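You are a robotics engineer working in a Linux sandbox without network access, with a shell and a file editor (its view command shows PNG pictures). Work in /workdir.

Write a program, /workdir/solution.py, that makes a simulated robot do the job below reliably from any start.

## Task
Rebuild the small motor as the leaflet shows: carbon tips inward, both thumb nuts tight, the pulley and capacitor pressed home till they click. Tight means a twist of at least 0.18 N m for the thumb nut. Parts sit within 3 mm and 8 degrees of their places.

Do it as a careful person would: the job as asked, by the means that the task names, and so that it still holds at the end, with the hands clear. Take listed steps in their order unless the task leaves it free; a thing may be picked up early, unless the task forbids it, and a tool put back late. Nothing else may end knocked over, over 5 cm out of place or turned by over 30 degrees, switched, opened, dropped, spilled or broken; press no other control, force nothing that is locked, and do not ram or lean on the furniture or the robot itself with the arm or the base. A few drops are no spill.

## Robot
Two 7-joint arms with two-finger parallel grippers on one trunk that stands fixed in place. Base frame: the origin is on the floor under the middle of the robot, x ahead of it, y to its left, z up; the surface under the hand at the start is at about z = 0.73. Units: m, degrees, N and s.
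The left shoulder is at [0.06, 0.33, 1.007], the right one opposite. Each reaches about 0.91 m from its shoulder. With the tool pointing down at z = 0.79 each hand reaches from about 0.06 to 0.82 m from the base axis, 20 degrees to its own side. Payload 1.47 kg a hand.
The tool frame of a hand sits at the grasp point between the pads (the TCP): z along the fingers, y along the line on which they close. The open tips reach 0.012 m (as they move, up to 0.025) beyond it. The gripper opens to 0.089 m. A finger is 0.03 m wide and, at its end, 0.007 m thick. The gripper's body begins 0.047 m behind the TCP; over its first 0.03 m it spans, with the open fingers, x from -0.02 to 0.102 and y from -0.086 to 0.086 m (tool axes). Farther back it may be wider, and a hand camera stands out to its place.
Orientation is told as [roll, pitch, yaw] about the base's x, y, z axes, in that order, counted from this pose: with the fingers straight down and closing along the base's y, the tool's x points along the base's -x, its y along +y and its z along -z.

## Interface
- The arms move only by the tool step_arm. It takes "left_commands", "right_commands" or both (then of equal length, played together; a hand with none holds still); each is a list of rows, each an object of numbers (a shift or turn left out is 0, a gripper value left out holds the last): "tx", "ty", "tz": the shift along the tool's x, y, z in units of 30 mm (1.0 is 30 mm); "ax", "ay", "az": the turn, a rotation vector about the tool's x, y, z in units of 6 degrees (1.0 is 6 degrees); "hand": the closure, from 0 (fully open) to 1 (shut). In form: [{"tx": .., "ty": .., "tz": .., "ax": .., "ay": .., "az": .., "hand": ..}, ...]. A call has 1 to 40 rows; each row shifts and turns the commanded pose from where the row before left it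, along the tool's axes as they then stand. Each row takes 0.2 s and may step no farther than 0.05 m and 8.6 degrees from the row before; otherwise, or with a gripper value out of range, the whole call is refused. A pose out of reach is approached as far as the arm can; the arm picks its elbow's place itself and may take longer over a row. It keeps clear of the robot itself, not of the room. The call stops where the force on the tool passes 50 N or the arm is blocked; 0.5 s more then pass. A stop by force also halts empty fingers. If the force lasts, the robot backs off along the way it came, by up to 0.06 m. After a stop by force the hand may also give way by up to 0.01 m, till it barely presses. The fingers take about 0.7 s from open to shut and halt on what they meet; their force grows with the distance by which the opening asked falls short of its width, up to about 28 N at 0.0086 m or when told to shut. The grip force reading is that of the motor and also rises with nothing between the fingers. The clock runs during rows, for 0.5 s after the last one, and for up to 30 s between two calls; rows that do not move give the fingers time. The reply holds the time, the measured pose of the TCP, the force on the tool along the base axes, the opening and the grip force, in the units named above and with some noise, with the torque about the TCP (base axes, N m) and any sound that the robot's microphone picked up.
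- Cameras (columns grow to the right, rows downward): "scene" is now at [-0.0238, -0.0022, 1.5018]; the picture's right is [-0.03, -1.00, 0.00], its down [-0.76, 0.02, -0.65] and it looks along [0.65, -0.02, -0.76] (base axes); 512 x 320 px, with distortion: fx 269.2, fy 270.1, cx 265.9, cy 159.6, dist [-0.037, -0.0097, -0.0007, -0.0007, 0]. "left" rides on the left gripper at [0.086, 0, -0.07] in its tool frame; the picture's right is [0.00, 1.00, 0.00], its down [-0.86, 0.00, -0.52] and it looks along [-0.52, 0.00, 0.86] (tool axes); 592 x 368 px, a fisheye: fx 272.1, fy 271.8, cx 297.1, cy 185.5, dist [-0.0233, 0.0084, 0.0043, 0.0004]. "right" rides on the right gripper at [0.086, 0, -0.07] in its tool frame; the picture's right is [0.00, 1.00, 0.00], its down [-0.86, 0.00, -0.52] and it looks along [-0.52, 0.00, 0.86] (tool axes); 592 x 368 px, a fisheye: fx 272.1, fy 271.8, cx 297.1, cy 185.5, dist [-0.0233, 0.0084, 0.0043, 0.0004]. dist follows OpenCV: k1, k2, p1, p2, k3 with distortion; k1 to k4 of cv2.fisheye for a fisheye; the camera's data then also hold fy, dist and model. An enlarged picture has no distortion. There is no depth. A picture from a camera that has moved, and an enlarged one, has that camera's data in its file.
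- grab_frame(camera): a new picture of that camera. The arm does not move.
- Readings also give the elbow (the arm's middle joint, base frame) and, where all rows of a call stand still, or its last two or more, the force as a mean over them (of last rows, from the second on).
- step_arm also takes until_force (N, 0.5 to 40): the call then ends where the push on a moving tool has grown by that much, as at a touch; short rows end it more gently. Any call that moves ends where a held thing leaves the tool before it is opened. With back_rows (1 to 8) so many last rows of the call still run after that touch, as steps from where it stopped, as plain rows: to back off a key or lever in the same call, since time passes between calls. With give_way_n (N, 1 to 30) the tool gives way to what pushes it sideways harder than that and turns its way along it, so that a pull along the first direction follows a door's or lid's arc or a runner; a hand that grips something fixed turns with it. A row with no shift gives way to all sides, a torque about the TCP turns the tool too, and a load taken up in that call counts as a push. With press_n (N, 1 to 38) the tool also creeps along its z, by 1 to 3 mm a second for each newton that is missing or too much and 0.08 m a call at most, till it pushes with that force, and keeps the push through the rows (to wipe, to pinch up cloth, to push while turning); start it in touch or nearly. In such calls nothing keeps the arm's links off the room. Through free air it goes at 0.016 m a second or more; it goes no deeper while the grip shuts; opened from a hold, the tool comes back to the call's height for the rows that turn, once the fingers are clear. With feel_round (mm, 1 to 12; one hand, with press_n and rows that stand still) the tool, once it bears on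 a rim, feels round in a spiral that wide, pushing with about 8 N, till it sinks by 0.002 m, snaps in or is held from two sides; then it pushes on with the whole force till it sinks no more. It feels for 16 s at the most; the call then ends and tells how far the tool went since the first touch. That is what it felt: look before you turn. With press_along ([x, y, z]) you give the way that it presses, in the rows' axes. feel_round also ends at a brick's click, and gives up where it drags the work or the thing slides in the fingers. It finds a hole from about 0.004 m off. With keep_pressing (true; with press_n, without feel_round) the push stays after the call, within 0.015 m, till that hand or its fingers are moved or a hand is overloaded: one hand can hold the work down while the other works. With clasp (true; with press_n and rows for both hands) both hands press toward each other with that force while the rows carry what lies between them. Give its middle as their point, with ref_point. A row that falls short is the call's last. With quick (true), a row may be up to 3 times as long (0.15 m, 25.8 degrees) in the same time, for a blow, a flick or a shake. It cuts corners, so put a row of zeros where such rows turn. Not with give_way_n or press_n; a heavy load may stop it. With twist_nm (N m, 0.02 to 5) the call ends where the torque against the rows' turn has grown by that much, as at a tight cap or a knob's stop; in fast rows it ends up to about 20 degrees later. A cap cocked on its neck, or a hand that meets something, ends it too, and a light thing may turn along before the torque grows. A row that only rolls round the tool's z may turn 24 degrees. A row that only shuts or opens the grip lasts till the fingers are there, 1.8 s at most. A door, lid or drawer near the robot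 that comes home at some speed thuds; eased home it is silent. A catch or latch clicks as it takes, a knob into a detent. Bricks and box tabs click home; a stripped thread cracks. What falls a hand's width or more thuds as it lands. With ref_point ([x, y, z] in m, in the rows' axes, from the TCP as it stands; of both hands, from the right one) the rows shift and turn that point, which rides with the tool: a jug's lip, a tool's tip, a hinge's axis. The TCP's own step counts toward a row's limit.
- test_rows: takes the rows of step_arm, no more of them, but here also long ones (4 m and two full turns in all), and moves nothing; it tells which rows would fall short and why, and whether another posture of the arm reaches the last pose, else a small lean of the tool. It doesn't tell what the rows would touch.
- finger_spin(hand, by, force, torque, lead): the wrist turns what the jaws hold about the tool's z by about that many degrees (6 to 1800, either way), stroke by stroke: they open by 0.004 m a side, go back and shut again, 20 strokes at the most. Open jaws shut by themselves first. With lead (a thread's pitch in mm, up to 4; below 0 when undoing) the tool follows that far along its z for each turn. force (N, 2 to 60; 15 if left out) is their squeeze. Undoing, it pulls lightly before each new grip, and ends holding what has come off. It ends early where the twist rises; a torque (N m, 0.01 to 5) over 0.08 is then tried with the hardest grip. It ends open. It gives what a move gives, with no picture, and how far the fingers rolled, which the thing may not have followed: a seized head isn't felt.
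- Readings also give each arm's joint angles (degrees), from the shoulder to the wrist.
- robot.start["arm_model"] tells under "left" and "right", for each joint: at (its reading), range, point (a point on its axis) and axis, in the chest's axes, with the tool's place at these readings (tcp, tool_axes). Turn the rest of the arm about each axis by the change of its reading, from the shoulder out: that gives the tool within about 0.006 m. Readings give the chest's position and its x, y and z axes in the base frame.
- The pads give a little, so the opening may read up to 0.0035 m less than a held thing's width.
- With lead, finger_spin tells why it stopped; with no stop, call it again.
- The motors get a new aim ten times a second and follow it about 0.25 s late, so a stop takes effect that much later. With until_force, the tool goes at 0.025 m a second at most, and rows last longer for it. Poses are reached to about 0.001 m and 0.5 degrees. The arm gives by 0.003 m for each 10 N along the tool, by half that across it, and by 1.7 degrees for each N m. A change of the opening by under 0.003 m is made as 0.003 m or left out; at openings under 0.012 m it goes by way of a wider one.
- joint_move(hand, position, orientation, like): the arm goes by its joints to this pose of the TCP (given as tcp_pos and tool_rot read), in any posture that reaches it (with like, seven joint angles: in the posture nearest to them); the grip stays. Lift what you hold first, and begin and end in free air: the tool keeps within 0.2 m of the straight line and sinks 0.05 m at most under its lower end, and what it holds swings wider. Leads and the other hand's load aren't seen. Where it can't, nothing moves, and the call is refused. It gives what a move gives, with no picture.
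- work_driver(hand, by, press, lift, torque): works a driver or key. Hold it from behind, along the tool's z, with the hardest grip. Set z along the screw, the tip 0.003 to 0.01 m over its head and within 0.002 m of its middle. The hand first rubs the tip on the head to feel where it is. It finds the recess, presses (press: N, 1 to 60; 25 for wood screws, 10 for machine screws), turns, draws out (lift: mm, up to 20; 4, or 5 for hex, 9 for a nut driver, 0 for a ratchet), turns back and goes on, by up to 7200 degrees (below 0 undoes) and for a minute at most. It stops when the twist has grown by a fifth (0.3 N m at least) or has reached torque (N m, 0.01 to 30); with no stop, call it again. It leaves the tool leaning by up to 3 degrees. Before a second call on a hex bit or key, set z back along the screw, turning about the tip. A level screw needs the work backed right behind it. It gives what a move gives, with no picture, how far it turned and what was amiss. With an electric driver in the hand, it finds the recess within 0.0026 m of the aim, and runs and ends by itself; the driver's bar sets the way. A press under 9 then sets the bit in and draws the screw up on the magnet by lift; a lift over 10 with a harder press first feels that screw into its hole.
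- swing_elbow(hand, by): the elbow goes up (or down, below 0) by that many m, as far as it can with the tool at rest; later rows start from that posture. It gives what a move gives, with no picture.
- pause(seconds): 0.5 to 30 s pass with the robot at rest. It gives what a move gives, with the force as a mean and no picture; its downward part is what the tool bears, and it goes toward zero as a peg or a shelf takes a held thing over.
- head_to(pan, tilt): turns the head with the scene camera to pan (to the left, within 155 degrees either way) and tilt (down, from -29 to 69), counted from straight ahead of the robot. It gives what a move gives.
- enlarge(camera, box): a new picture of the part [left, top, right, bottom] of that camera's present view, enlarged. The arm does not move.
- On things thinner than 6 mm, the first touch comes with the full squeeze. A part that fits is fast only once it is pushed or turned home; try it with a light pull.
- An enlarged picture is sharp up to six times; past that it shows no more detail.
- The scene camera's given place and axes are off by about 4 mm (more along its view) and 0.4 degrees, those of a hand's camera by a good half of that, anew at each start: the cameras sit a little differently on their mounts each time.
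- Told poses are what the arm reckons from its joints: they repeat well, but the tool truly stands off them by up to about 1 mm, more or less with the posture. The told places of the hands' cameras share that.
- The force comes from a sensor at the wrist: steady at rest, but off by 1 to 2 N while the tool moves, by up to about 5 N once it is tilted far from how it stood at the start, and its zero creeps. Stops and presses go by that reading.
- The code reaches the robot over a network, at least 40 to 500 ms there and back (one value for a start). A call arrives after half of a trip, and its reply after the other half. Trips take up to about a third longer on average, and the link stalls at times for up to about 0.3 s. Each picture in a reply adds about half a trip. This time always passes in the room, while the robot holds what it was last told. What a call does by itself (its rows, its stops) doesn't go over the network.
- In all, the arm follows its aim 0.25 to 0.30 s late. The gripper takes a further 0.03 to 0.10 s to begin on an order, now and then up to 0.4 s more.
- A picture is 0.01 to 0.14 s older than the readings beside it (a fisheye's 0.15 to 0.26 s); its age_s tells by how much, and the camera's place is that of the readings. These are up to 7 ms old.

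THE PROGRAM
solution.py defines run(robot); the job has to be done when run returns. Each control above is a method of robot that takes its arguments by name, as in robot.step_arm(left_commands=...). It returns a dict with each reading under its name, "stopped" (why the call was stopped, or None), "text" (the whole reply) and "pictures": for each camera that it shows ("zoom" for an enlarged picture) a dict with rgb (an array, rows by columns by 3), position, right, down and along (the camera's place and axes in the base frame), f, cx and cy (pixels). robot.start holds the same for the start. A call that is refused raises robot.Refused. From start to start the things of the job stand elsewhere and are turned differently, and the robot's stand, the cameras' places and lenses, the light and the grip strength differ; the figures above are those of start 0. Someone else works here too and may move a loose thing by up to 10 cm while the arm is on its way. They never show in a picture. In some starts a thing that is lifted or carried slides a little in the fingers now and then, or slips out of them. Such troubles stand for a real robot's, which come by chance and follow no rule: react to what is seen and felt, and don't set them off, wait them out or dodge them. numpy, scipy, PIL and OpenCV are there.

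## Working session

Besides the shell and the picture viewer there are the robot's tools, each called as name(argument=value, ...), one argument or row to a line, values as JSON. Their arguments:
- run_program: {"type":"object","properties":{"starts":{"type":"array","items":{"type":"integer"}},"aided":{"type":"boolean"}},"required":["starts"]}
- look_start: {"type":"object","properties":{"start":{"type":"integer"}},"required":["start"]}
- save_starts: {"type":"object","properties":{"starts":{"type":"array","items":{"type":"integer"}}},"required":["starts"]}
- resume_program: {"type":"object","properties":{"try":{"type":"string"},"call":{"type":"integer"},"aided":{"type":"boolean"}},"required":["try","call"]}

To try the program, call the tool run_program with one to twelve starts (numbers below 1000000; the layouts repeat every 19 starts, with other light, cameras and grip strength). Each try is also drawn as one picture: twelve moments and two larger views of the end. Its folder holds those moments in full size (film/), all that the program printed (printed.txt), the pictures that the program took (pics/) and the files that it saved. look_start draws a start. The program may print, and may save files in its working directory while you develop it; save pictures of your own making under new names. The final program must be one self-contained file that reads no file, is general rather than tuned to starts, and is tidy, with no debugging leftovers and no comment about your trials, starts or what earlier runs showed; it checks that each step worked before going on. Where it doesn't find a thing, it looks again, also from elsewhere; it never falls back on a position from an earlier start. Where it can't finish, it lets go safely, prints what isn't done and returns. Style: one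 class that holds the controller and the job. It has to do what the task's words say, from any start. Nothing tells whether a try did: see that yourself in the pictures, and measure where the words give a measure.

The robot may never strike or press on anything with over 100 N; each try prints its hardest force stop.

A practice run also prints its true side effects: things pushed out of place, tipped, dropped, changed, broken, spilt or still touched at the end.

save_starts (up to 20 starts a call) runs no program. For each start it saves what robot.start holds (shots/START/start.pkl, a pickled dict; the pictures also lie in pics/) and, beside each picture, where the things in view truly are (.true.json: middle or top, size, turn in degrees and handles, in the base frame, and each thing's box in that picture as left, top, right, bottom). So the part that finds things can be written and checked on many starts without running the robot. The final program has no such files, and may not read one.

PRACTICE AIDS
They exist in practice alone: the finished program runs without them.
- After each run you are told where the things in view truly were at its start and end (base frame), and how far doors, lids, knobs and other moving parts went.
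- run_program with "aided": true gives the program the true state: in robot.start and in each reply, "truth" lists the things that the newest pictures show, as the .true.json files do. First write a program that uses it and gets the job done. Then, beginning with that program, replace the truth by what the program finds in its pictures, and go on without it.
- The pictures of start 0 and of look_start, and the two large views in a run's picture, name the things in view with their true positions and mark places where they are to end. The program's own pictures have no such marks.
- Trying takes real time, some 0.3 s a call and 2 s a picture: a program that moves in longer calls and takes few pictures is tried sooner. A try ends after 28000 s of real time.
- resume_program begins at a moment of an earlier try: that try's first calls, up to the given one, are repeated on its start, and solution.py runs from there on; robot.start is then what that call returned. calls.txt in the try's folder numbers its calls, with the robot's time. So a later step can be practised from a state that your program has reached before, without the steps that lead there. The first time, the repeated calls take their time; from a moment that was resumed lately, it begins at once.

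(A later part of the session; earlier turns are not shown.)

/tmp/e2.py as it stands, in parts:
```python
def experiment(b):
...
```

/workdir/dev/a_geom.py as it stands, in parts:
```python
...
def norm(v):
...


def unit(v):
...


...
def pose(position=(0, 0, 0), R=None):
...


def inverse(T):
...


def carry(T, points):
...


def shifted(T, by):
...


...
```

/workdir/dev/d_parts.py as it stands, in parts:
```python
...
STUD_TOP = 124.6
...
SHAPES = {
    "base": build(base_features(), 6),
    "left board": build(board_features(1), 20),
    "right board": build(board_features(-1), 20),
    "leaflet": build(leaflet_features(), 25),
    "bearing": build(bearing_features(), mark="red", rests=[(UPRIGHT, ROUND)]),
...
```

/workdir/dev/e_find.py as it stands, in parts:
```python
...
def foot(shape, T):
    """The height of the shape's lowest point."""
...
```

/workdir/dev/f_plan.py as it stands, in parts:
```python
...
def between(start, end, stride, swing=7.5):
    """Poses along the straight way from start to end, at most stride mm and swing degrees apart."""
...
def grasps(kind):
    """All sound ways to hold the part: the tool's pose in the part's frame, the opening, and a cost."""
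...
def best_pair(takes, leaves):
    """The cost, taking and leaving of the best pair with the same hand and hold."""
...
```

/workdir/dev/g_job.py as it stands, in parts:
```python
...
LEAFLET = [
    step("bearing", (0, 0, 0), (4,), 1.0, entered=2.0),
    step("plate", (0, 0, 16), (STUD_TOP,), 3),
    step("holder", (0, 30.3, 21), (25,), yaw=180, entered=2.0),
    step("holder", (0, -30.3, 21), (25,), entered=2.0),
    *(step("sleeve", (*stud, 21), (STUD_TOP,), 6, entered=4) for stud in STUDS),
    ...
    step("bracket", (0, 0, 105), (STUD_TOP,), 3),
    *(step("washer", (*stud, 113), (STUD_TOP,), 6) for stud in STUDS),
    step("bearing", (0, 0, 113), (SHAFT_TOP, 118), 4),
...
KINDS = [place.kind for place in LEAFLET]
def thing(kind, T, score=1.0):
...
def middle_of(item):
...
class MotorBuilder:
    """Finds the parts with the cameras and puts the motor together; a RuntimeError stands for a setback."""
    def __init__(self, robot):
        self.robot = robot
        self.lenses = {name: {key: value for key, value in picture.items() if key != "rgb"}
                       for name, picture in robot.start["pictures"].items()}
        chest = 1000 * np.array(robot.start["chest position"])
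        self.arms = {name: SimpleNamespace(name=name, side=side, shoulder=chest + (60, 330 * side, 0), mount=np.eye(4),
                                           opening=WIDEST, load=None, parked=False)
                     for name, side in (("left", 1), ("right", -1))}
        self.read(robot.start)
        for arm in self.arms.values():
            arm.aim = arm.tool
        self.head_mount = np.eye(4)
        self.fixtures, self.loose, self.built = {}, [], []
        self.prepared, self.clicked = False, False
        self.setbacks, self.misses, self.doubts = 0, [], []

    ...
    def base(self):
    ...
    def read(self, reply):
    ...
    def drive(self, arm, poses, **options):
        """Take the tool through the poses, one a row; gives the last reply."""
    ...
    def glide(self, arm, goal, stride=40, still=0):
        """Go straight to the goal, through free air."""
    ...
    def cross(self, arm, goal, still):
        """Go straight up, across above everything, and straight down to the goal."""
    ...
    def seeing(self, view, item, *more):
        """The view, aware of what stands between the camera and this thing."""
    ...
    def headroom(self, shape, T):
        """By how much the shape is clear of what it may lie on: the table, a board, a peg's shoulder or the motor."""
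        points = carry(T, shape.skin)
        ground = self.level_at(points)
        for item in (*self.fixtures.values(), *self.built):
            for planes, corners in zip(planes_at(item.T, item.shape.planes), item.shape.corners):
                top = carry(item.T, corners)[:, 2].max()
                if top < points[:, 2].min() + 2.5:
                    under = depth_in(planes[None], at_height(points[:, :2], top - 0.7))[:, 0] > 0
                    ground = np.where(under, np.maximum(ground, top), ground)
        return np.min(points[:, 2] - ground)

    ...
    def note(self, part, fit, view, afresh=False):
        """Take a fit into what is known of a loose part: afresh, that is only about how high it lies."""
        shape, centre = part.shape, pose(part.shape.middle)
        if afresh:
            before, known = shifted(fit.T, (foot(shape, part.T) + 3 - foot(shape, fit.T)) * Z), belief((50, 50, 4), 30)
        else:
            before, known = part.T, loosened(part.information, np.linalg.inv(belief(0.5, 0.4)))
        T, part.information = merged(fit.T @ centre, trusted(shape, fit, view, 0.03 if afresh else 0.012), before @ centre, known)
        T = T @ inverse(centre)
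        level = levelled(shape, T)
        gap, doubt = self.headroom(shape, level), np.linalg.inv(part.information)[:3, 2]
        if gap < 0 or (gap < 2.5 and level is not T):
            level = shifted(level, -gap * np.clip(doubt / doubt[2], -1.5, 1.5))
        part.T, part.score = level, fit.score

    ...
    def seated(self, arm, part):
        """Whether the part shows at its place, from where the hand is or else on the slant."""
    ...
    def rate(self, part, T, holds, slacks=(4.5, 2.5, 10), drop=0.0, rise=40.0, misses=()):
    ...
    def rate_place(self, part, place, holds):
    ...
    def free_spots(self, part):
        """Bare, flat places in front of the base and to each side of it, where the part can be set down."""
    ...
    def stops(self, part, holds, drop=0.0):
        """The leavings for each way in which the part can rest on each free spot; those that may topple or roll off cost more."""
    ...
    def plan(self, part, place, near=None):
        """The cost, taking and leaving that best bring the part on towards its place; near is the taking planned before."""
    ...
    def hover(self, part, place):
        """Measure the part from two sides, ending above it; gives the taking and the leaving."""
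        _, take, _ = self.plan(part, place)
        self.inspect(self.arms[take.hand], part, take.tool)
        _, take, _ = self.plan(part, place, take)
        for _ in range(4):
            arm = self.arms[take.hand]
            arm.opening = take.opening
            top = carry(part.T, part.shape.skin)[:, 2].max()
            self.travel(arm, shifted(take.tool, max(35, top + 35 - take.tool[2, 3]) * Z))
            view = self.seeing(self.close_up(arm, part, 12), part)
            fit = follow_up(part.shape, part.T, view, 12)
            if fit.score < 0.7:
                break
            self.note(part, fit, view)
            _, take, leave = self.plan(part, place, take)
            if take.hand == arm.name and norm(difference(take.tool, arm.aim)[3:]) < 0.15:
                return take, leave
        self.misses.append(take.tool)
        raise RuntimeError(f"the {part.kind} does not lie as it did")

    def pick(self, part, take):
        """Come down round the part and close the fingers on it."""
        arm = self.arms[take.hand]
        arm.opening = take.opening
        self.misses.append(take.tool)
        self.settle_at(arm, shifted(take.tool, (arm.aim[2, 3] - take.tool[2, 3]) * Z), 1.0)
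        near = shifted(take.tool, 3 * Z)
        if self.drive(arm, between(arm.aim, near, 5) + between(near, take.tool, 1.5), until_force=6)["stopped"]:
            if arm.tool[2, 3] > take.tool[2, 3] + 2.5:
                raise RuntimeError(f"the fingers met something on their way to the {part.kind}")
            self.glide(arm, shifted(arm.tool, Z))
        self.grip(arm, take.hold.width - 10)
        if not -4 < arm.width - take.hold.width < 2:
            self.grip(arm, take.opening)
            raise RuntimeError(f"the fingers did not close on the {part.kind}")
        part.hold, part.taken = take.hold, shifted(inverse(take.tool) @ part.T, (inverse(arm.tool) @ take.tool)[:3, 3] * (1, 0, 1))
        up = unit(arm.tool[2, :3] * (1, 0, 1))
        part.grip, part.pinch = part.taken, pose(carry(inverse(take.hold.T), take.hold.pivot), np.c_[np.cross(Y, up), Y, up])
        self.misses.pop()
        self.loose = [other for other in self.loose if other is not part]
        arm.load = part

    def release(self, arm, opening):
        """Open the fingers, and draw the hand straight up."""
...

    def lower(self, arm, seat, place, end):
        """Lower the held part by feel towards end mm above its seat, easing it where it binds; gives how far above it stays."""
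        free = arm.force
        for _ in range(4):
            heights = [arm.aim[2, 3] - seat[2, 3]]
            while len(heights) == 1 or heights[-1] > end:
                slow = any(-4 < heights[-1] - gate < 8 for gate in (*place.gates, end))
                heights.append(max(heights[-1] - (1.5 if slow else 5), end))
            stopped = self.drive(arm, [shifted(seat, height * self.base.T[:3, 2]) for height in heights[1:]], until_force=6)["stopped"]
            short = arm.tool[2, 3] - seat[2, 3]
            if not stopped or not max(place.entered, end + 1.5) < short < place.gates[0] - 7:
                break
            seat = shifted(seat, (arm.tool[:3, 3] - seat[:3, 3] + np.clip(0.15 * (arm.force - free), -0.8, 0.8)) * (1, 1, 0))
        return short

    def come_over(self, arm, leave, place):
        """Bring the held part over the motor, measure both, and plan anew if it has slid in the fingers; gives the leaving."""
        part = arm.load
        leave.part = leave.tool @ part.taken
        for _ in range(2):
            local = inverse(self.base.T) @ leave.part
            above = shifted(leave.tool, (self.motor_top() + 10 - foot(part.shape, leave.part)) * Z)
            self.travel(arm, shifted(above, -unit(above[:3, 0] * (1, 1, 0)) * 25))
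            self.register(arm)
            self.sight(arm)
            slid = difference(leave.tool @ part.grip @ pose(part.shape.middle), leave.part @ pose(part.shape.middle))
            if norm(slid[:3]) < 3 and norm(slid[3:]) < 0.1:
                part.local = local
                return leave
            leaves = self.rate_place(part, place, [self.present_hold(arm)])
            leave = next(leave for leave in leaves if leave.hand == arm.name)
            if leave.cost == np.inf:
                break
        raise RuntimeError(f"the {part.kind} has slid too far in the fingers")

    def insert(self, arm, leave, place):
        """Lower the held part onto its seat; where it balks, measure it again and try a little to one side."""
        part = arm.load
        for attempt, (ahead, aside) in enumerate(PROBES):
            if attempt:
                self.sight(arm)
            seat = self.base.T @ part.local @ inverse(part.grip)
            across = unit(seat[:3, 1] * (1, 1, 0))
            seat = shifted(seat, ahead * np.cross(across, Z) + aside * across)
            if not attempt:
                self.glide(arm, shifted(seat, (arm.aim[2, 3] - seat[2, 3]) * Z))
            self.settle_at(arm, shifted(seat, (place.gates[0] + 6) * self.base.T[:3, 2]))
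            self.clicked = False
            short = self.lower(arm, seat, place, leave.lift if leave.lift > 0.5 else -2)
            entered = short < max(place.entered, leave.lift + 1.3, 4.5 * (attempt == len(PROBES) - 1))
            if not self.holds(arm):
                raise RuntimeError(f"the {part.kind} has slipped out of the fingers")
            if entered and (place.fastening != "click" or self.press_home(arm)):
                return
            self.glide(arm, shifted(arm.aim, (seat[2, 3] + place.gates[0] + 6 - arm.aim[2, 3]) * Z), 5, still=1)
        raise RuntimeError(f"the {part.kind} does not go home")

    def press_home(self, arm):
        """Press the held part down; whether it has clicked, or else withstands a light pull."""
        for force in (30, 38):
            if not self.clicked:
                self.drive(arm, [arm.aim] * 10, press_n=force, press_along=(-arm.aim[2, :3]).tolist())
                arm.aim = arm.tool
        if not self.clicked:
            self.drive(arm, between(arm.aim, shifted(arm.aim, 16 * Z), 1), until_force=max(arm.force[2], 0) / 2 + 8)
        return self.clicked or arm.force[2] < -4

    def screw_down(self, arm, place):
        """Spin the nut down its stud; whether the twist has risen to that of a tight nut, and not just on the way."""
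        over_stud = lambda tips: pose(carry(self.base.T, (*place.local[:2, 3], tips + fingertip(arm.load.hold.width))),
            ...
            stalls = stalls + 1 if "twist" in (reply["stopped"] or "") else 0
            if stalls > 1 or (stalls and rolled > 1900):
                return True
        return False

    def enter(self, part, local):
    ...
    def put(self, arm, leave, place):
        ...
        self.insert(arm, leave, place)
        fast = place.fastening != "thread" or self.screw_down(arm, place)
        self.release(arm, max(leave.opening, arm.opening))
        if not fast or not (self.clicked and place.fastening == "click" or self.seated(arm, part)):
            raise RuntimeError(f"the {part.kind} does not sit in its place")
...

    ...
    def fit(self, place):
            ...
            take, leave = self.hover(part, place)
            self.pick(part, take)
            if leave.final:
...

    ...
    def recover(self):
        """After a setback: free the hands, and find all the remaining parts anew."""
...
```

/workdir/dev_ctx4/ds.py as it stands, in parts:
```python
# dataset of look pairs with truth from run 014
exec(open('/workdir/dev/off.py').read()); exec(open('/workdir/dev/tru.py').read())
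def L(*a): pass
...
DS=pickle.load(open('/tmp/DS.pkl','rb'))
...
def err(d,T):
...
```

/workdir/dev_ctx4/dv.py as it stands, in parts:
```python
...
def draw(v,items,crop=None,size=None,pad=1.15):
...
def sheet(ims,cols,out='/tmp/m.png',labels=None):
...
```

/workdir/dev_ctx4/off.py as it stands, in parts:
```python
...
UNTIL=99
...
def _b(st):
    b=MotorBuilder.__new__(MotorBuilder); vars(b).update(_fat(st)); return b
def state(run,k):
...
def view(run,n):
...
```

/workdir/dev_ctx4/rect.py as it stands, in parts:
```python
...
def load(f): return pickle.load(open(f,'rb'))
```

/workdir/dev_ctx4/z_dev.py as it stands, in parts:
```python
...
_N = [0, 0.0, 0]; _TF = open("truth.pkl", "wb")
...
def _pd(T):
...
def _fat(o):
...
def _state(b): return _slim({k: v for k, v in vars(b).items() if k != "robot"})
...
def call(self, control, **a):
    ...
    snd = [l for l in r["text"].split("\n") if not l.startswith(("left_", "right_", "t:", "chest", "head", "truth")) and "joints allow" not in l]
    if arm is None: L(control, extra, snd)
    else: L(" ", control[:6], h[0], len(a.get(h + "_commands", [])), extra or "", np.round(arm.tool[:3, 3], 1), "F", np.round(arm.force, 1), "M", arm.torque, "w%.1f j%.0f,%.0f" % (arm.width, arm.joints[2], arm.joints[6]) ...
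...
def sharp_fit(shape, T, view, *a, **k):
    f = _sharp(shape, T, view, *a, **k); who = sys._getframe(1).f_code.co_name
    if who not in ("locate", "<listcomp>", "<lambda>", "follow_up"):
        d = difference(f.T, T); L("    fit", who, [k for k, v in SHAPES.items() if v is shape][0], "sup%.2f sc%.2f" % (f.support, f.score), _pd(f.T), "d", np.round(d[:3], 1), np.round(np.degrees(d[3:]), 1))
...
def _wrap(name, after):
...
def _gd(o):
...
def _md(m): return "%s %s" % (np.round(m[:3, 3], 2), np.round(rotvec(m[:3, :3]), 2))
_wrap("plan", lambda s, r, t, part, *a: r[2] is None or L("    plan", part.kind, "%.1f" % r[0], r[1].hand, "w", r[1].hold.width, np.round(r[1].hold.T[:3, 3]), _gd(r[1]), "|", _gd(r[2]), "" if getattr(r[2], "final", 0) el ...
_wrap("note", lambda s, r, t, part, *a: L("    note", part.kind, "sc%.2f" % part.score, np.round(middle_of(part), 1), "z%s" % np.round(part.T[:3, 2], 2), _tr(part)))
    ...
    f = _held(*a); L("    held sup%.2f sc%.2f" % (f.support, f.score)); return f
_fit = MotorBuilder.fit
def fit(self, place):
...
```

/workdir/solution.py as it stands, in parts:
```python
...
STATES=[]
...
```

```bash
cd /workdir && df -h . | tail -1; du -sh runs; python - <<'E'
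def sub(path, old, new):
    s=open(path).read()
    assert s.count(old)==1, (s.count(old), path, old[:60])
    open(path,'w').write(s.replace(old,new))
G='/workdir/dev/g_job.py'
sub(G,'''    def pick(self, part, take):
        """Come down round the part and close the fingers on it."""''','''    def pick(self, part, take, leave):
        """Come down round the part and close the fingers on it."""''')
sub(G,'''        part.hold, part.taken = take.hold, shifted(inverse(take.tool) @ part.T, (inverse(arm.tool) @ take.tool)[:3, 3] * (1, 0, 1))
        up = unit(arm.tool[2, :3] * (1, 0, 1))
        part.grip, part.pinch = part.taken, pose(carry(inverse(take.hold.T), take.hold.pivot), np.c_[np.cross(Y, up), Y, up])
''','''        planned, up = inverse(take.tool) @ part.T, unit(arm.tool[2, :3] * (1, 0, 1))
        leave.part, part.hold = leave.tool @ planned, take.hold
        part.grip = part.taken = shifted(planned, (inverse(arm.tool) @ take.tool)[:3, 3] * (1, 0, 1))
        part.pinch = pose(carry(inverse(take.hold.T), take.hold.pivot), np.c_[np.cross(Y, up), Y, up])
''')
sub(G,'''        leave.part = leave.tool @ part.taken
''','')
sub(G,'self.pick(part, take)','self.pick(part, take, leave)')
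sub(G,'''    def lower(self, arm, seat, place, end):''','''    def lower(self, arm, seat, place, end, free):''')
sub(G,'''        free = arm.force
        for _ in range(4):''','''        for _ in range(4):''')
sub(G,'''            self.clicked = False
            short = self.lower(arm, seat, place, leave.lift if leave.lift > 0.5 else -2)''','''            self.clicked, free = False, arm.force
            short = self.lower(arm, seat, place, leave.lift if leave.lift > 0.5 else -2, free)''')
sub(G,'self.press_home(arm)):','self.press_home(arm, free)):')
sub(G,'def press_home(self, arm):','def press_home(self, arm, free):')
sub(G,'''        if not self.clicked:
            self.drive(arm, between(arm.aim, shifted(arm.aim, 16 * Z), 1), until_force=max(arm.force[2], 0) / 2 + 8)
        return self.clicked or arm.force[2] < -4
''','''        for _ in range(9):
            if self.clicked or arm.force[2] < free[2] - 6:
                return True
            self.glide(arm, shifted(arm.aim, 2 * Z))
        return False
''')
sub(G,'''        """Spin the nut down its stud; whether the twist has risen to that of a tight nut, and not just on the way."""''',
'''        """Spin the nut down its stud till it is tight; whether it has made all its turns on the way."""''')
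sub(G,'''            if stalls > 1 or (stalls and rolled > 1900):
                return True
        return False
''','''            if stalls > 1 or (stalls and rolled > 1900):
                return rolled > 1900
        raise RuntimeError("the nut does not come tight")
''')
sub(G,'''        fast = place.fastening != "thread" or self.screw_down(arm, place)
        self.release(arm, max(leave.opening, arm.opening))
        if not fast or not (self.clicked and place.fastening == "click" or self.seated(arm, part)):''',
'''        fast = self.screw_down(arm, place) if place.fastening == "thread" else place.fastening and self.clicked
        self.release(arm, max(leave.opening, arm.opening))
        if not (fast or self.seated(arm, part)):''')
sub(G,'''(*stud, 113), (STUD_TOP,), 6)''','''(*stud, 113), (STUD_TOP,), 5)''')
Z='/workdir/dev/z_dev.py'
s=open(Z).read()
a=s.index('_fit = MotorBuilder.fit')
s=s[:a]+'''_wrap("lower", lambda s, r, t, arm, seat, place, end, free: L("    SHORT %.1f gate %.1f end %.1f dF" % (r, place.gates[0], end), np.round(arm.force - free, 1)))
_wrap("free_spots", lambda s, r, t, *a: L("    spots", *[np.round(p) for p in r]))
_sits = sits_at
def sits_at(shape, T, view):
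    r = _sits(shape, T, view); L("    SITS", r); return r
_locate = locate
def locate(*a):
    f = _locate(*a); f and (f.score < 0.9) and L("    locate sc%.2f sup%.2f" % (f.score, f.support)); return f
_follow = follow_up
def follow_up(*a):
    f = _follow(*a); (f.score < 0.9) and L("    follow sc%.2f sup%.2f" % (f.score, f.support)); return f
def _guard(name):
    f = getattr(MotorBuilder, name)
    def g(self, *a):
        k = len(self.built)
        if name != "prepare":
            L("==== STEP", k, KINDS[k], "call", _N[0], name if name != "fit" else "")
            self._recover = name == "recover"
            pickle.dump((_N[0], _state(self)), open("state%02d%s.pkl" % (k, "_%d" % _N[0] if self.setbacks else ""), "wb"))
            if k >= UNTIL: raise KeyboardInterrupt
        try: return f(self, *a)
        except RuntimeError: raise
        except Exception: L("!!!! ERROR", traceback.format_exc()); print(traceback.format_exc()[-500:]); raise
    setattr(MotorBuilder, name, g)
for _name in ("fit", "recover", "prepare"): _guard(_name)
_RuntimeError = RuntimeError
class RuntimeError(_RuntimeError):
    def __init__(self, m): super().__init__(m); L("!!!! SETBACK", m); print("[%d] %s" % (_N[0], m))
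def run(robot):
    b = MotorBuilder(robot)
    try:
        if STATES:
            here = np.r_[b.arms["left"].tool[:3, 3], b.arms["right"].tool[:3, 3]]
            sts = [pickle.loads(zlib.decompress(base64.b64decode(s))) for s in STATES]
            n, st = min(sts, key=lambda s: norm(here - np.r_[s[1]["arms"]["left"].tool[:3, 3], s[1]["arms"]["right"].tool[:3, 3]]))
            vars(b).update(_fat(st)); b.read(robot.start); _N[0] = n; b.prepared = True
            if st.get("_recover"): b.recover()
        if "experiment" in globals(): experiment(b)
        else: b.run()
    except KeyboardInterrupt: pass
    except Exception: L(traceback.format_exc()); print(traceback.format_exc()[-600:])
    pickle.dump((_N[0], _state(b)), open("state_end.pkl", "wb"))
    print("built", len(b.built), "t", _N[1], "calls", _N[0], "cpu %.0f" % time.process_time())
'''
s=s.replace('if who not in ("locate", "<listcomp>", "<lambda>", "follow_up"):','if who not in ("locate", "<listcomp>", "<lambda>", "follow_up", "calibrate_hand", "calibrate_head"):')
s=s.replace('''_wrap("plan", lambda s, r, t, part, *a: r[2] is None or L("    plan", part.kind,''','''_wrap("plan", lambda s, r, t, part, *a: r[2] is None or L("    plan", part.kind,''')
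s=s.replace('''    if arm is None: L(''','''    if control == "finger_spin": snd.append(str(r.get("fingers rolled")))
    if arm is None: L(''')
open(Z,'w').write(s)
E
sed -i 's/def _b(st):\n//' dev/off.py; python - <<'E'
s=open('/workdir/dev/off.py').read()
s=s.replace("vars(b).update(_fat(st)); return b","vars(b).update(dict(setbacks=0,misses=[],doubts=[],clicked=False)); vars(b).update(_fat(st))\n    for p in b.loose: p.detours=None\n    return b")
open('/workdir/dev/off.py','w').write(s)
E
cat > /tmp/t2.py <<'E'
exec(open('/workdir/dev/ds.py').read())
h=int(sys.argv[1]); R=[]
for j,d in enumerate(DS):
    if j%2!=h or len(d.n)<2: continue
    (v1,b1),(v2,b2)=view(d.run,d.n[0]),view(d.run,d.n[1]); p=b1.loose[d.i]; m=middle_of(p); t0=time.process_time()
    for n in ('left board','right board'): b1.fixtures[n].shape=SHAPES[n]
    f=locate(p.shape,b1.seeing(v1,p),m,foot(p.shape,p.T),16)
    if not f: continue
    b1.note(p,f,v1,True); T1=p.T; v2=b1.seeing(v2,p)
    f2=follow_up(p.shape,p.T,v2,12); b1.note(p,f2,v2); t=time.process_time()-t0
    k=[i for i,q in enumerate(LEAFLET) if q.kind==p.kind][0]; place=LEAFLET[k]
    b1.built=[thing(q.kind,b1.base.T@q.local) for q in LEAFLET[:k]]
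    early=set(KINDS[:k])-set(KINDS[k:]); b1.loose=[q for q in b1.loose if q.kind not in early]
    t0=time.process_time(); c=b1.plan(p,place)
    try: c2=b1.plan(p,place,c[1]); s='%.1f%s'%(c2[0],'' if c2[2].final else ' STAGE')
    except RuntimeError: s='NONE'
    e1,a1,_=err(d,T1); e,a,tt=err(d,p.T); R.append((j,p.T))
    print(j,d.run[9:],d.kind,'%.2f %.2f'%(f.score,f2.score),e.round(1),'%.0f t%d'%(a,tt),'gap%.1f'%b1.headroom(p.shape,p.T),'plan%.1f'%c[0],s,'%.0fs %.0fs'%(t,time.process_time()-t0),flush=True)
pickle.dump(R,open('/tmp/R%d.pkl'%h,'wb'))
E
export OMP_NUM_THREADS=1; (python /tmp/t2.py 0 > /tmp/o0 2>&1 &  python /tmp/t2.py 1 > /tmp/o1 2>&1; wait); cat /tmp/o0 /tmp/o1 | grep -v SETBACK | sort -k3,3 -k1,1n | sed 's/  */ /g' | cut -c1-110 | awk '{printf "%-75s%s", $0, (NR%2?"":"\n")}'
```

```text
/dev/vda        252G  2.7G   79G   4% /
1.2G	runs
11 19 bearing 1.11 1.21 [-1.9 0.5 0.4] 0 t0 gap0.0 plan5.9 5.9 1s 1s       12 19 bearing 1.11 1.15 [-0.8 0.6 0. ] 6 t6 gap0.2 plan5.9 5.9 1s 0s       
21 20 bearing 1.13 1.20 [-0.5 1. 0.2] 0 t0 gap0.0 plan7.8 7.8 1s 1s        28 20 bearing 1.16 1.18 [-0.7 -1.2 1. ] 0 t0 gap0.0 plan5.7 5.7 1s 0s      
45 21 bearing 1.08 1.20 [ 1.4 -0.7 0.7] 0 t0 gap0.0 plan20.0 NONE 1s 1s    47 21 bearing 1.02 1.18 [ 1.1 -0. 0.9] 0 t0 gap0.0 plan20.0 NONE 1s 1s     
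57 22 bearing 1.01 1.24 [-0.5 -0.7 0.8] 22 t22 gap0.1 plan20.0 NONE 1s 1s  72 22 bearing 1.09 0.07 [ 3.8 -6.4 0.5] 0 t0 gap-0.1 plan20.0 NONE 1s 1s   
79 26 bearing 1.03 1.14 [0.2 1.3 0.7] 0 t0 gap0.0 plan20.0 NONE 1s 1s      80 26 bearing 1.07 1.17 [-0.1 1. 0.7] 0 t0 gap0.0 plan20.0 NONE 1s 1s      
107 28 bearing 1.03 1.22 [-0.7 -1.6 0.7] 0 t0 gap0.0 plan20.0 NONE 1s 1s   112 30 bearing 1.05 1.13 [ 1. 0.7 -0.2] 28 t28 gap-0.3 plan20.0 NONE 1s 1s 
123 30 bearing 1.14 1.21 [-0.8 -1.1 0.3] 0 t0 gap0.0 plan20.0 NONE 1s 1s   132 37 bearing 1.08 1.24 [0.7 0.7 0.4] 0 t0 gap0.0 plan20.0 NONE 1s 1s     
140 37 bearing 1.12 1.22 [0.3 0.8 0.3] 0 t0 gap0.0 plan20.0 NONE 1s 1s     16 19 bracket 1.15 1.13 [-1.7 0.1 0.2] 21 t21 gap0.0 plan4.8 4.8 2s 1s     
34 20 bracket 1.19 1.16 [-0.4 -1. 0.1] 2 t2 gap0.0 plan0.4 0.4 3s 1s       53 21 bracket 1.16 1.09 [0.5 1.2 0.9] 0 t0 gap0.0 plan0.5 0.5 3s 2s        
71 22 bracket 1.25 1.16 [-0.1 -0.9 0.4] 7 t7 gap0.1 plan1.0 1.0 2s 0s      88 26 bracket 1.17 1.22 [0.1 0.6 0.8] 0 t0 gap0.0 plan1.7 1.7 2s 0s        
108 28 bracket 1.16 1.13 [-0.1 -1.3 0.8] 0 t0 gap0.0 plan0.7 0.7 2s 0s     127 30 bracket 1.08 1.10 [-0.6 -1.2 -0.7] 3 t3 gap0.0 plan1.4 1.4 3s 1s    
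148 37 bracket 1.19 1.11 [-0.7 -1.2 0.3] 16 t16 gap0.0 plan6.2 6.2 3s 0s   5 19 capacitor 1.24 1.20 [0. 0. 0.] 90 t-1 gap0.0 plan4.1 4.1 2s 1s        
24 20 capacitor 1.18 1.23 [0. 0. 0.] 90 t-1 gap0.0 plan2.9 2.9 2s 1s       49 21 capacitor 1.17 1.25 [0. 0. 0.] 90 t-1 gap0.0 plan2.5 2.5 2s 1s       
63 22 capacitor 1.17 1.26 [0. 0. 0.] 73 t-1 gap0.0 plan2.5 2.5 1s 1s       83 26 capacitor 1.20 1.22 [0. 0. 0.] 90 t-1 gap0.0 plan20.0 NONE 1s 4s     
96 28 capacitor 1.17 1.30 [0. 0. 0.] 90 t-1 gap0.0 plan2.9 2.9 1s 1s       119 30 capacitor 1.22 1.22 [0. 0. 0.] 90 t-1 gap0.0 plan3.2 3.2 2s 1s      
143 37 capacitor 1.24 1.21 [0. 0. 0.] 90 t-1 gap0.0 plan20.0 11.4 STAGE 2s 4s17 19 fan 1.23 1.05 [-1.1 0.2 -0.3] 0 t0 gap0.0 plan0.5 0.5 1s 1s          
37 20 fan 1.20 1.09 [-0.4 -0.8 0.7] 0 t0 gap0.0 plan0.9 0.9 2s 1s          54 21 fan 1.13 1.06 [-0. 0.2 0.6] 0 t0 gap0.0 plan0.8 0.8 2s 2s            
73 22 fan 1.23 1.08 [-0. -1.4 0.3] 0 t0 gap0.0 plan0.9 0.9 2s 1s           92 26 fan 1.25 1.12 [0. 0.1 0.5] 0 t0 gap0.0 plan1.0 1.0 2s 1s             
110 28 fan 1.24 1.12 [-0.2 -0.9 0.4] 0 t0 gap0.0 plan0.9 0.9 2s 1s         129 30 fan 1.25 1.06 [-1.3 -1.3 -0.3] 0 t0 gap0.0 plan0.4 0.4 2s 1s        
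149 37 fan 1.23 1.19 [ 0.1 -1.7 -0.1] 0 t0 gap0.0 plan2.7 2.7 1s 1s        0 19 holder 1.21 1.01 [0.6 1.6 0.1] 0 t0 gap0.0 plan2.0 2.0 2s 2s          
3 19 holder 1.23 1.23 [0.8 1.2 0.1] 0 t0 gap0.0 plan2.1 2.1 3s 2s          19 20 holder 1.19 0.04 [ 6.8 -6.2 0.1] 0 t0 gap-0.0 plan5.7 5.7 2s 0s      
31 20 holder 1.22 1.21 [-0.5 -0.8 0.1] 0 t0 gap0.0 plan5.1 5.1 2s 1s       43 21 holder 1.22 1.22 [-0. -0.6 0.6] 0 t0 gap0.0 plan0.8 0.8 3s 1s        
56 22 holder 1.11 1.17 [-0.3 -0.8 -0.1] 90 t90 gap0.0 plan20.0 NONE 2s 9s  59 22 holder 1.03 1.16 [-0.3 -0. 0.7] 0 t0 gap0.0 plan6.7 6.7 2s 0s        
77 26 holder 1.04 1.11 [-0.2 0.4 0.6] 0 t0 gap0.0 plan2.1 2.1 2s 1s        84 26 holder 1.19 1.24 [-0.1 -0.8 0.3] 24 t23 gap0.0 plan3.3 3.3 2s 1s     
95 28 holder 1.23 1.22 [-0.1 1.3 0.1] 0 t0 gap0.0 plan4.7 4.7 2s 0s        99 28 holder 1.20 1.22 [ 0.2 -1.2 0.1] 0 t0 gap0.0 plan3.3 3.3 2s 0s       
114 30 holder 1.05 1.10 [1. 1.2 0.3] 0 t0 gap0.0 plan1.8 1.8 2s 0s         124 30 holder 1.21 1.23 [-0.4 -0.7 0.5] 0 t0 gap0.0 plan1.0 1.0 2s 0s      
135 37 holder 1.16 1.21 [-0.7 0.8 0.3] 0 t0 gap0.0 plan4.0 4.0 2s 0s       141 37 holder 1.24 1.21 [-0.5 0.8 0.2] 0 t0 gap0.0 plan5.4 5.4 2s 0s       
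8 19 nut 0.97 1.11 [-1.9 0.4 -0.2] 0 t0 gap0.0 plan2.4 2.4 1s 2s           10 19 nut 1.13 1.07 [0. 0. 0.] 0 t-1 gap0.0 plan2.4 2.4 1s 1s              
27 20 nut 1.19 1.11 [-0.4 -1.1 0.4] 0 t0 gap0.0 plan3.1 3.1 1s 2s          30 20 nut 1.01 1.04 [-0.4 -1.3 0.4] 0 t0 gap0.0 plan3.1 3.1 1s 1s          
39 21 nut 1.15 1.10 [0. 0. 0.] 0 t-1 gap0.0 plan1.8 1.8 1s 1s              42 21 nut 1.16 1.17 [ 0.5 -2.2 0.3] 0 t0 gap0.0 plan1.8 1.8 1s 2s          
66 22 nut 1.15 1.10 [ 0.2 -1.5 0. ] 0 t0 gap0.0 plan3.1 3.1 1s 1s          67 22 nut 1.18 1.11 [0. 0. 0.] 0 t-1 gap0.0 plan3.1 3.1 1s 1s              
76 26 nut 1.08 1.12 [0. 1.1 0.1] 0 t0 gap0.0 plan1.8 1.8 1s 1s             85 26 nut 1.17 1.12 [0. 0. 0.] 0 t-1 gap0.0 plan20.0 6.8 STAGE 1s 3s       
100 28 nut 1.21 1.11 [0. 0. 0.] 0 t-1 gap0.0 plan3.1 3.1 1s 1s             102 28 nut 0.98 1.11 [ 0.1 -1.5 0.1] 0 t0 gap0.0 plan3.1 3.1 1s 1s         
117 30 nut 1.19 1.09 [ 0.8 0.5 -0.2] 0 t0 gap0.0 plan1.9 1.9 2s 2s         128 30 nut 1.00 1.13 [0. 0. 0.] 0 t-1 gap0.0 plan1.8 1.8 1s 1s             
134 37 nut 1.17 1.14 [-0.2 0.5 -0.2] 0 t0 gap0.0 plan3.9 3.9 1s 1s         145 37 nut 1.15 1.08 [0. 0. 0.] 0 t-1 gap0.0 plan20.0 8.9 STAGE 1s 4s      
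2 19 plate 1.21 0.95 [0.7 0.6 0.1] 0 t0 gap0.0 plan1.2 1.2 2s 1s           20 20 plate 1.18 0.96 [-0.8 0.7 0.2] 0 t0 gap0.0 plan1.7 1.7 2s 0s         
44 21 plate 1.17 0.74 [-0.1 -2.3 -2.3] 0 t0 gap5.0 plan1.5 1.5 3s 1s       58 22 plate 1.08 1.08 [-0.4 0.2 0.7] 0 t0 gap0.0 plan1.2 1.2 2s 0s         
78 26 plate 1.10 0.98 [0.1 0.6 0.6] 0 t0 gap0.0 plan1.2 1.2 2s 0s          94 28 plate 1.18 1.04 [-0.4 0.5 0.2] 0 t0 gap0.0 plan1.2 1.2 2s 0s         
116 30 plate 1.11 0.93 [1.7 0.6 0.6] 0 t0 gap0.0 plan1.4 1.4 2s 0s         136 37 plate 1.20 1.01 [0. 0.6 0.2] 0 t0 gap0.0 plan1.1 1.1 2s 0s          
7 19 pulley 1.04 1.08 [0. 0. 0.] 90 t-1 gap0.0 plan2.6 2.6 1s 1s           33 20 pulley 1.19 1.15 [0. 0. 0.] 0 t-1 gap-0.2 plan0.5 0.5 2s 1s          
38 21 pulley 1.08 1.15 [0. 0. 0.] 0 t-1 gap0.0 plan1.2 1.2 1s 2s           64 22 pulley 1.06 1.13 [0. 0. 0.] 85 t-1 gap0.0 plan3.6 3.6 1s 1s          
89 26 pulley 1.03 1.10 [0. 0. 0.] 86 t-1 gap0.0 plan2.4 2.4 2s 1s          104 28 pulley 1.35 1.26 [0. 0. 0.] 0 t-1 gap0.0 plan0.5 0.5 1s 2s          
121 30 pulley 1.06 1.25 [0. 0. 0.] 0 t-1 gap0.0 plan1.0 1.0 1s 2s          131 37 pulley 1.08 1.09 [0. 0. 0.] 5 t-1 gap0.0 plan1.1 1.1 1s 1s          
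18 19 rotor 0.85 0.97 [-0.9 -0.1 -0.4] 0 t0 gap0.0 plan0.2 0.2 2s 2s       36 20 rotor 0.89 0.78 [-1. 0.9 -0.3] 2 t0 gap0.0 plan0.2 0.2 3s 2s         
55 21 rotor 0.91 0.93 [ 0.2 1.1 -0.4] 0 t0 gap0.0 plan0.3 0.3 3s 2s        74 22 rotor 0.96 0.97 [-0.2 -1.6 -0.4] 0 t0 gap0.0 plan0.5 0.5 3s 1s       
111 28 rotor 0.90 0.97 [-0.7 -1.8 -0.4] 0 t0 gap0.0 plan0.6 0.6 2s 1s      130 30 rotor 1.00 0.95 [-0.6 -1.2 -0.4] 0 t0 gap0.0 plan0.2 0.2 2s 1s      
142 37 rotor 1.05 1.06 [-0.1 1. -0.4] 0 t0 gap0.0 plan0.7 0.7 3s 2s        1 19 sleeve 1.18 1.02 [ 0.9 0.7 -0.2] 0 t0 gap0.0 plan2.2 2.2 1s 2s        
4 19 sleeve 1.11 1.18 [0.8 0.3 0.5] 90 t90 gap0.0 plan5.7 5.7 1s 1s        9 19 sleeve 1.16 1.20 [-1.2 0.4 -0.1] 0 t0 gap0.0 plan2.0 2.0 1s 2s        
15 19 sleeve 1.17 1.21 [-1.1 0.3 -0.1] 0 t0 gap0.0 plan2.0 2.0 1s 2s       22 20 sleeve 1.17 0.99 [-0.5 0.6 -0.1] 0 t0 gap0.0 plan2.7 2.7 1s 2s       
25 20 sleeve 1.27 1.18 [-1. -1.1 -0. ] 0 t0 gap0.0 plan2.2 2.2 1s 2s       29 20 sleeve 1.26 1.24 [-0.7 -1.2 0.5] 0 t0 gap0.0 plan2.0 2.0 1s 2s       
35 20 sleeve 1.24 1.24 [-0.8 -1. 0.5] 0 t0 gap0.0 plan2.2 2.2 1s 2s        40 21 sleeve 1.15 1.21 [ 0.8 -1.6 0.3] 0 t0 gap0.0 plan2.5 2.5 1s 2s       
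41 21 sleeve 1.24 1.27 [ 0.3 -2.1 0.4] 0 t0 gap0.0 plan2.0 2.0 1s 2s       46 21 sleeve 1.23 1.26 [ 1. -1.3 0.3] 0 t0 gap0.0 plan2.1 2.1 1s 2s        
52 21 sleeve 1.13 1.15 [0.1 1.1 0.4] 0 t0 gap0.0 plan2.0 2.0 1s 2s         60 22 sleeve 1.07 1.01 [-0.5 -0.3 -0. ] 0 t0 gap0.0 plan2.4 2.4 1s 2s      
65 22 sleeve 1.12 1.16 [ 0.7 -1.1 0.3] 0 t0 gap0.0 plan2.1 2.1 1s 1s       70 22 sleeve 1.24 1.20 [ 0.2 -1.2 0.2] 0 t0 gap0.0 plan2.2 2.2 1s 1s       
75 26 sleeve 1.16 1.16 [ 0.3 0.9 -0. ] 0 t0 gap0.0 plan2.9 2.9 1s 2s       81 26 sleeve 1.19 1.14 [-0.7 0.5 -0. ] 0 t0 gap0.0 plan2.4 2.4 1s 2s       
90 26 sleeve 1.17 1.20 [-0.3 0.5 0.3] 0 t0 gap0.0 plan2.0 2.0 1s 1s        91 26 sleeve 1.26 1.16 [-0.4 0.4 0.3] 0 t0 gap0.0 plan2.0 2.0 1s 1s        
98 28 sleeve 1.14 1.16 [ 0.2 -1.8 0.4] 90 t90 gap0.0 plan6.5 6.5 1s 1s     101 28 sleeve 1.17 1.13 [-0. -1.4 -0.2] 0 t0 gap0.0 plan2.0 2.0 1s 1s      
103 28 sleeve 1.25 1.22 [-0.3 -1.5 0.2] 0 t0 gap0.0 plan2.0 2.0 1s 1s      109 28 sleeve 1.28 1.16 [ 0. -1.7 -0.2] 0 t0 gap0.0 plan2.0 2.0 1s 1s      
113 30 sleeve 1.28 1.22 [1.2 0.5 0.1] 0 t0 gap0.0 plan2.1 2.1 1s 2s        115 30 sleeve 1.18 1.10 [ 0.6 0.2 -0. ] 0 t0 gap0.0 plan2.0 2.0 1s 2s      
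120 30 sleeve 1.25 1.24 [-0.2 -0.5 -0. ] 0 t0 gap0.0 plan2.1 2.1 1s 1s     126 30 sleeve 1.27 1.25 [-1. -0.9 -0. ] 0 t0 gap0.0 plan2.1 2.1 1s 2s      
133 37 sleeve 1.26 1.20 [ 0.1 0.6 -0.1] 0 t0 gap0.0 plan2.0 2.0 1s 1s      137 37 sleeve 1.12 1.12 [-0.1 0.5 0.7] 90 t90 gap0.0 plan10.0 10.0 1s 2s   
138 37 sleeve 1.26 1.18 [-0.4 0.4 -0. ] 0 t0 gap0.0 plan2.2 2.2 1s 1s      139 37 sleeve 1.20 1.07 [-0.7 0.2 -0. ] 0 t0 gap0.0 plan2.5 2.5 1s 1s      
6 19 stator 1.16 1.16 [ 0.8 0.8 -0.2] 0 t0 gap0.0 plan0.1 0.1 2s 1s        23 20 stator 1.11 1.21 [-0.6 1. -0.2] 0 t0 gap0.0 plan1.2 1.2 2s 1s        
48 21 stator 1.05 1.09 [1. 0.3 0.7] 12 t12 gap0.2 plan0.7 0.7 2s 0s        61 22 stator 0.99 1.13 [-1.1 -0.1 1.1] 13 t12 gap0.0 plan3.8 3.8 1s 0s     
82 26 stator 1.02 1.17 [-0.1 0.5 0.3] 0 t0 gap0.0 plan1.1 1.1 2s 0s        97 28 stator 1.15 1.20 [-1.2 1.3 -0.2] 0 t0 gap0.0 plan1.2 1.2 3s 1s       
118 30 stator 1.13 1.03 [1.1 0.1 0.2] 0 t0 gap0.0 plan0.2 0.2 2s 0s        144 37 stator 1.16 1.23 [-0. 0.6 -0.1] 16 t16 gap0.0 plan1.9 1.9 2s 0s     
13 19 washer 1.11 1.11 [-1.2 0.6 -0.3] 0 t0 gap0.0 plan3.7 3.7 0s 1s       14 19 washer 1.19 1.14 [-1.1 -0.1 -0.3] 0 t0 gap0.0 plan3.8 3.8 0s 1s      
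32 20 washer 1.18 1.20 [-0.6 -1.4 0.4] 0 t0 gap0.0 plan4.3 4.3 0s 1s       50 21 washer 1.12 1.19 [0.7 0.7 0.2] 0 t0 gap0.0 plan3.1 3.1 0s 1s         
51 21 washer 1.14 1.20 [0.4 0.7 0.2] 0 t0 gap0.0 plan3.1 3.1 1s 1s         68 22 washer 1.08 1.12 [-0.3 -1.2 0. ] 0 t0 gap0.0 plan4.3 4.3 0s 1s       
69 22 washer 1.10 1.09 [ 0.2 -1. 0. ] 0 t0 gap0.0 plan4.3 4.3 0s 1s        86 26 washer 1.15 1.20 [-0.2 -0.3 0.2] 0 t0 gap0.0 plan4.9 4.9 0s 1s       
87 26 washer 1.15 1.18 [0. 0.5 0.2] 0 t0 gap0.0 plan4.7 4.7 0s 1s          105 28 washer 1.19 1.20 [-0.5 0.4 -3.2] 0 t0 gap4.6 plan4.5 4.5 1s 1s      
106 28 washer 1.15 1.18 [-0.5 -1. 0.1] 0 t0 gap0.0 plan4.4 4.4 0s 1s       125 30 washer 0.81 0.31 [ 6.9 -6.3 -0.3] 0 t3 gap0.0 plan3.0 3.0 0s 1s     
146 37 washer 1.08 1.18 [ 0. -1.2 -0.2] 0 t0 gap0.0 plan4.9 4.9 1s 1s      147 37 washer 1.08 1.19 [-0.2 -1.7 -0.2] 0 t0 gap0.0 plan5.3 5.3 1s 1s     
[0] no way shows to take the bearing                                       [0] no way shows to take the bearing                                       
[0] no way shows to take the bearing                                       [0] no way shows to take the bearing                                       
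[0] no way shows to take the bearing                                       [0] no way shows to take the bearing                                       
[0] no way shows to take the bearing                                       [0] no way shows to take the bearing                                       
[0] no way shows to take the bearing                                       [0] no way shows to take the bearing                                       
[0] no way shows to take the bearing                                       [0] no way shows to take the capacitor                                     
[0] no way shows to take the holder                                        
```

```bash
cd /workdir && sed -i 's/step("bearing", (0, 0, 0), (4,), 1.0, entered=2.0)/step("bearing", (0, 0, 0), (4,), 3.2)/; s/if top < points\[:, 2\].min() + 2.5:/if top < points[:, 2].min() + 4.5:/; s/(gap < 2.5 and level is not T)/(gap < 3.5 and level is not T)/' dev/g_job.py && cat > /tmp/t6.py <<'E'
exec(open('/workdir/dev/ds.py').read())
R=dict(pickle.load(open('/tmp/R0.pkl','rb'))+pickle.load(open('/tmp/R1.pkl','rb')))
ims=[]
for j in map(int,sys.argv[1:]):
    d=DS[j]; v,b=view(d.run,d.n[0]); p=b.loose[d.i]; p.T=R[j]
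    k=[i for i,q in enumerate(LEAFLET) if q.kind==p.kind][0]; place=LEAFLET[k]
    b.built=[thing(q.kind,b.base.T@q.local) for q in LEAFLET[:k]]
    early=set(KINDS[:k])-set(KINDS[k:]); b.loose=[q for q in b.loose if q.kind not in early]
    holds=grasps(p.kind); takes=b.rate(p,p.T,holds); leaves=b.rate_place(p,place,holds)
    print(j,p.kind,_pd(p.T),'leaflet',_pd(b.fixtures['leaflet'].T))
    fin=lambda O:sorted([o for o in O if o.cost<np.inf],key=lambda o:o.cost+o.hold.cost)
    for name,O in(('take',takes),('leave',leaves)):
        F=fin(O); print(name,len(F),{w:sum(o.hold.width==w for o in F) for w in set(o.hold.width for o in F)})
        for o in F[:3]: print('   ',o.hand,o.hold.width,o.hold.T[:3,3].round(),o.hold.T[:3,2].round(2),'%.1f'%o.hold.cost,_gd(o))
    print([s.round() for s in b.free_spots(p)])
    st=b.stops(p,holds); print([ (len(fin(s)), '%.0f'%best_pair(takes,s)[0], '%.0f'%best_pair(s,leaves)[0]) for s in st[:48:2]])
    ims.append(draw(v,[(p.shape,p.T)]))
sheet(ims,3)
E
export OMP_NUM_THREADS=1; python /tmp/t6.py 83 56
```

```text
83 capacitor [802.8 328.9 742.5] z[-0.006 -1.     0.   ] yaw179.7 leaflet [914.8  88.4 730. ] z[ 0.231 -0.973  0.   ] yaw13.4
take 0 {}
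leave 279 {24: 279}
    right 24 [11.  0. 38.] [-0.5   0.   -0.87] 0.1 yaw-150 lean30 roll-0 c0.3 l0.0
    left 24 [11.  0. 38.] [-0.5   0.   -0.87] 0.1 yaw-150 lean30 roll-0 c0.5 l0.0
    right 24 [16.  0. 35.] [-0.5   0.   -0.87] 0.3 yaw-165 lean30 roll-0 c0.4 l0.0
[array([512.,  77., 730.]), array([ 562., -388.,  730.]), array([682., 332., 739.])]
[(384, 'inf', '1'), (284, 'inf', 'inf'), (396, 'inf', '6'), (282, 'inf', '3'), (392, 'inf', '6'), (224, 'inf', '1'), (107, 'inf', '3'), (212, 'inf', '6'), (107, 'inf', '3'), (212, 'inf', '6'), (195, 'inf', '1'), (87, 'inf', '5'), (202, 'inf', '3'), (87, 'inf', '3'), (202, 'inf', '3')]
56 holder [495.8 213.8 735.9] z[-0.975 -0.223 -0.   ] yaw-153.1 leaflet [878.7 -60.5 730. ] z[-0.034 -0.999 -0.   ] yaw-2.0
take 50 {30.2: 50}
    left 30.2 [21.  3. 20.] [-1.  0. -0.] 1.7 yaw-167 lean0 roll-0 c0.5 l0.0
    left 30.2 [23.  3. 14.] [-0.97  0.    0.26] 1.5 yaw-167 lean-15 roll-0 c0.8 l0.0
    right 30.2 [25.  3. 12.] [-0.87  0.   -0.5 ] 1.9 yaw-167 lean30 roll-0 c0.9 l0.0
leave 32 {12: 19, 30.2: 13}
    right 12 [  0. -10.  32.] [ 0.  0. -1.] 0.8 yaw-180 lean-0 roll0 c2.1 l0.0
    right 12 [  0. -10.  34.] [ 0.  0. -1.] 1.3 yaw-180 lean-0 roll0 c1.9 l0.0
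    right 12 [ 0.  0. 35.] [ 0.  0. -1.] 1.2 yaw-180 lean-0 roll0 c2.1 l0.0
[array([513., -74., 730.]), array([ 623., -544.,  730.]), array([653., 441., 730.])]
[(467, 'inf', '3'), (447, 'inf', '3'), (467, 'inf', '3'), (459, 'inf', '3'), (288, 'inf', 'inf'), (263, 'inf', 'inf'), (288, 'inf', 'inf'), (283, 'inf', 'inf'), (288, '2', 'inf'), (269, '3', 'inf'), (288, '3', 'inf'), (283, '2', 'inf'), (455, 'inf', 'inf'), (421, 'inf', 'inf'), (451, 'inf', 'inf'), (416, 'inf', 'inf'), (466, 'inf', '5'), (405, 'inf', 'inf'), (464, 'inf', '4'), (396, 'inf', '5'), (209, 'inf', '3'), (202, 'inf', '3'), (209, 'inf', '3'), (206, 'inf', '4')]
```

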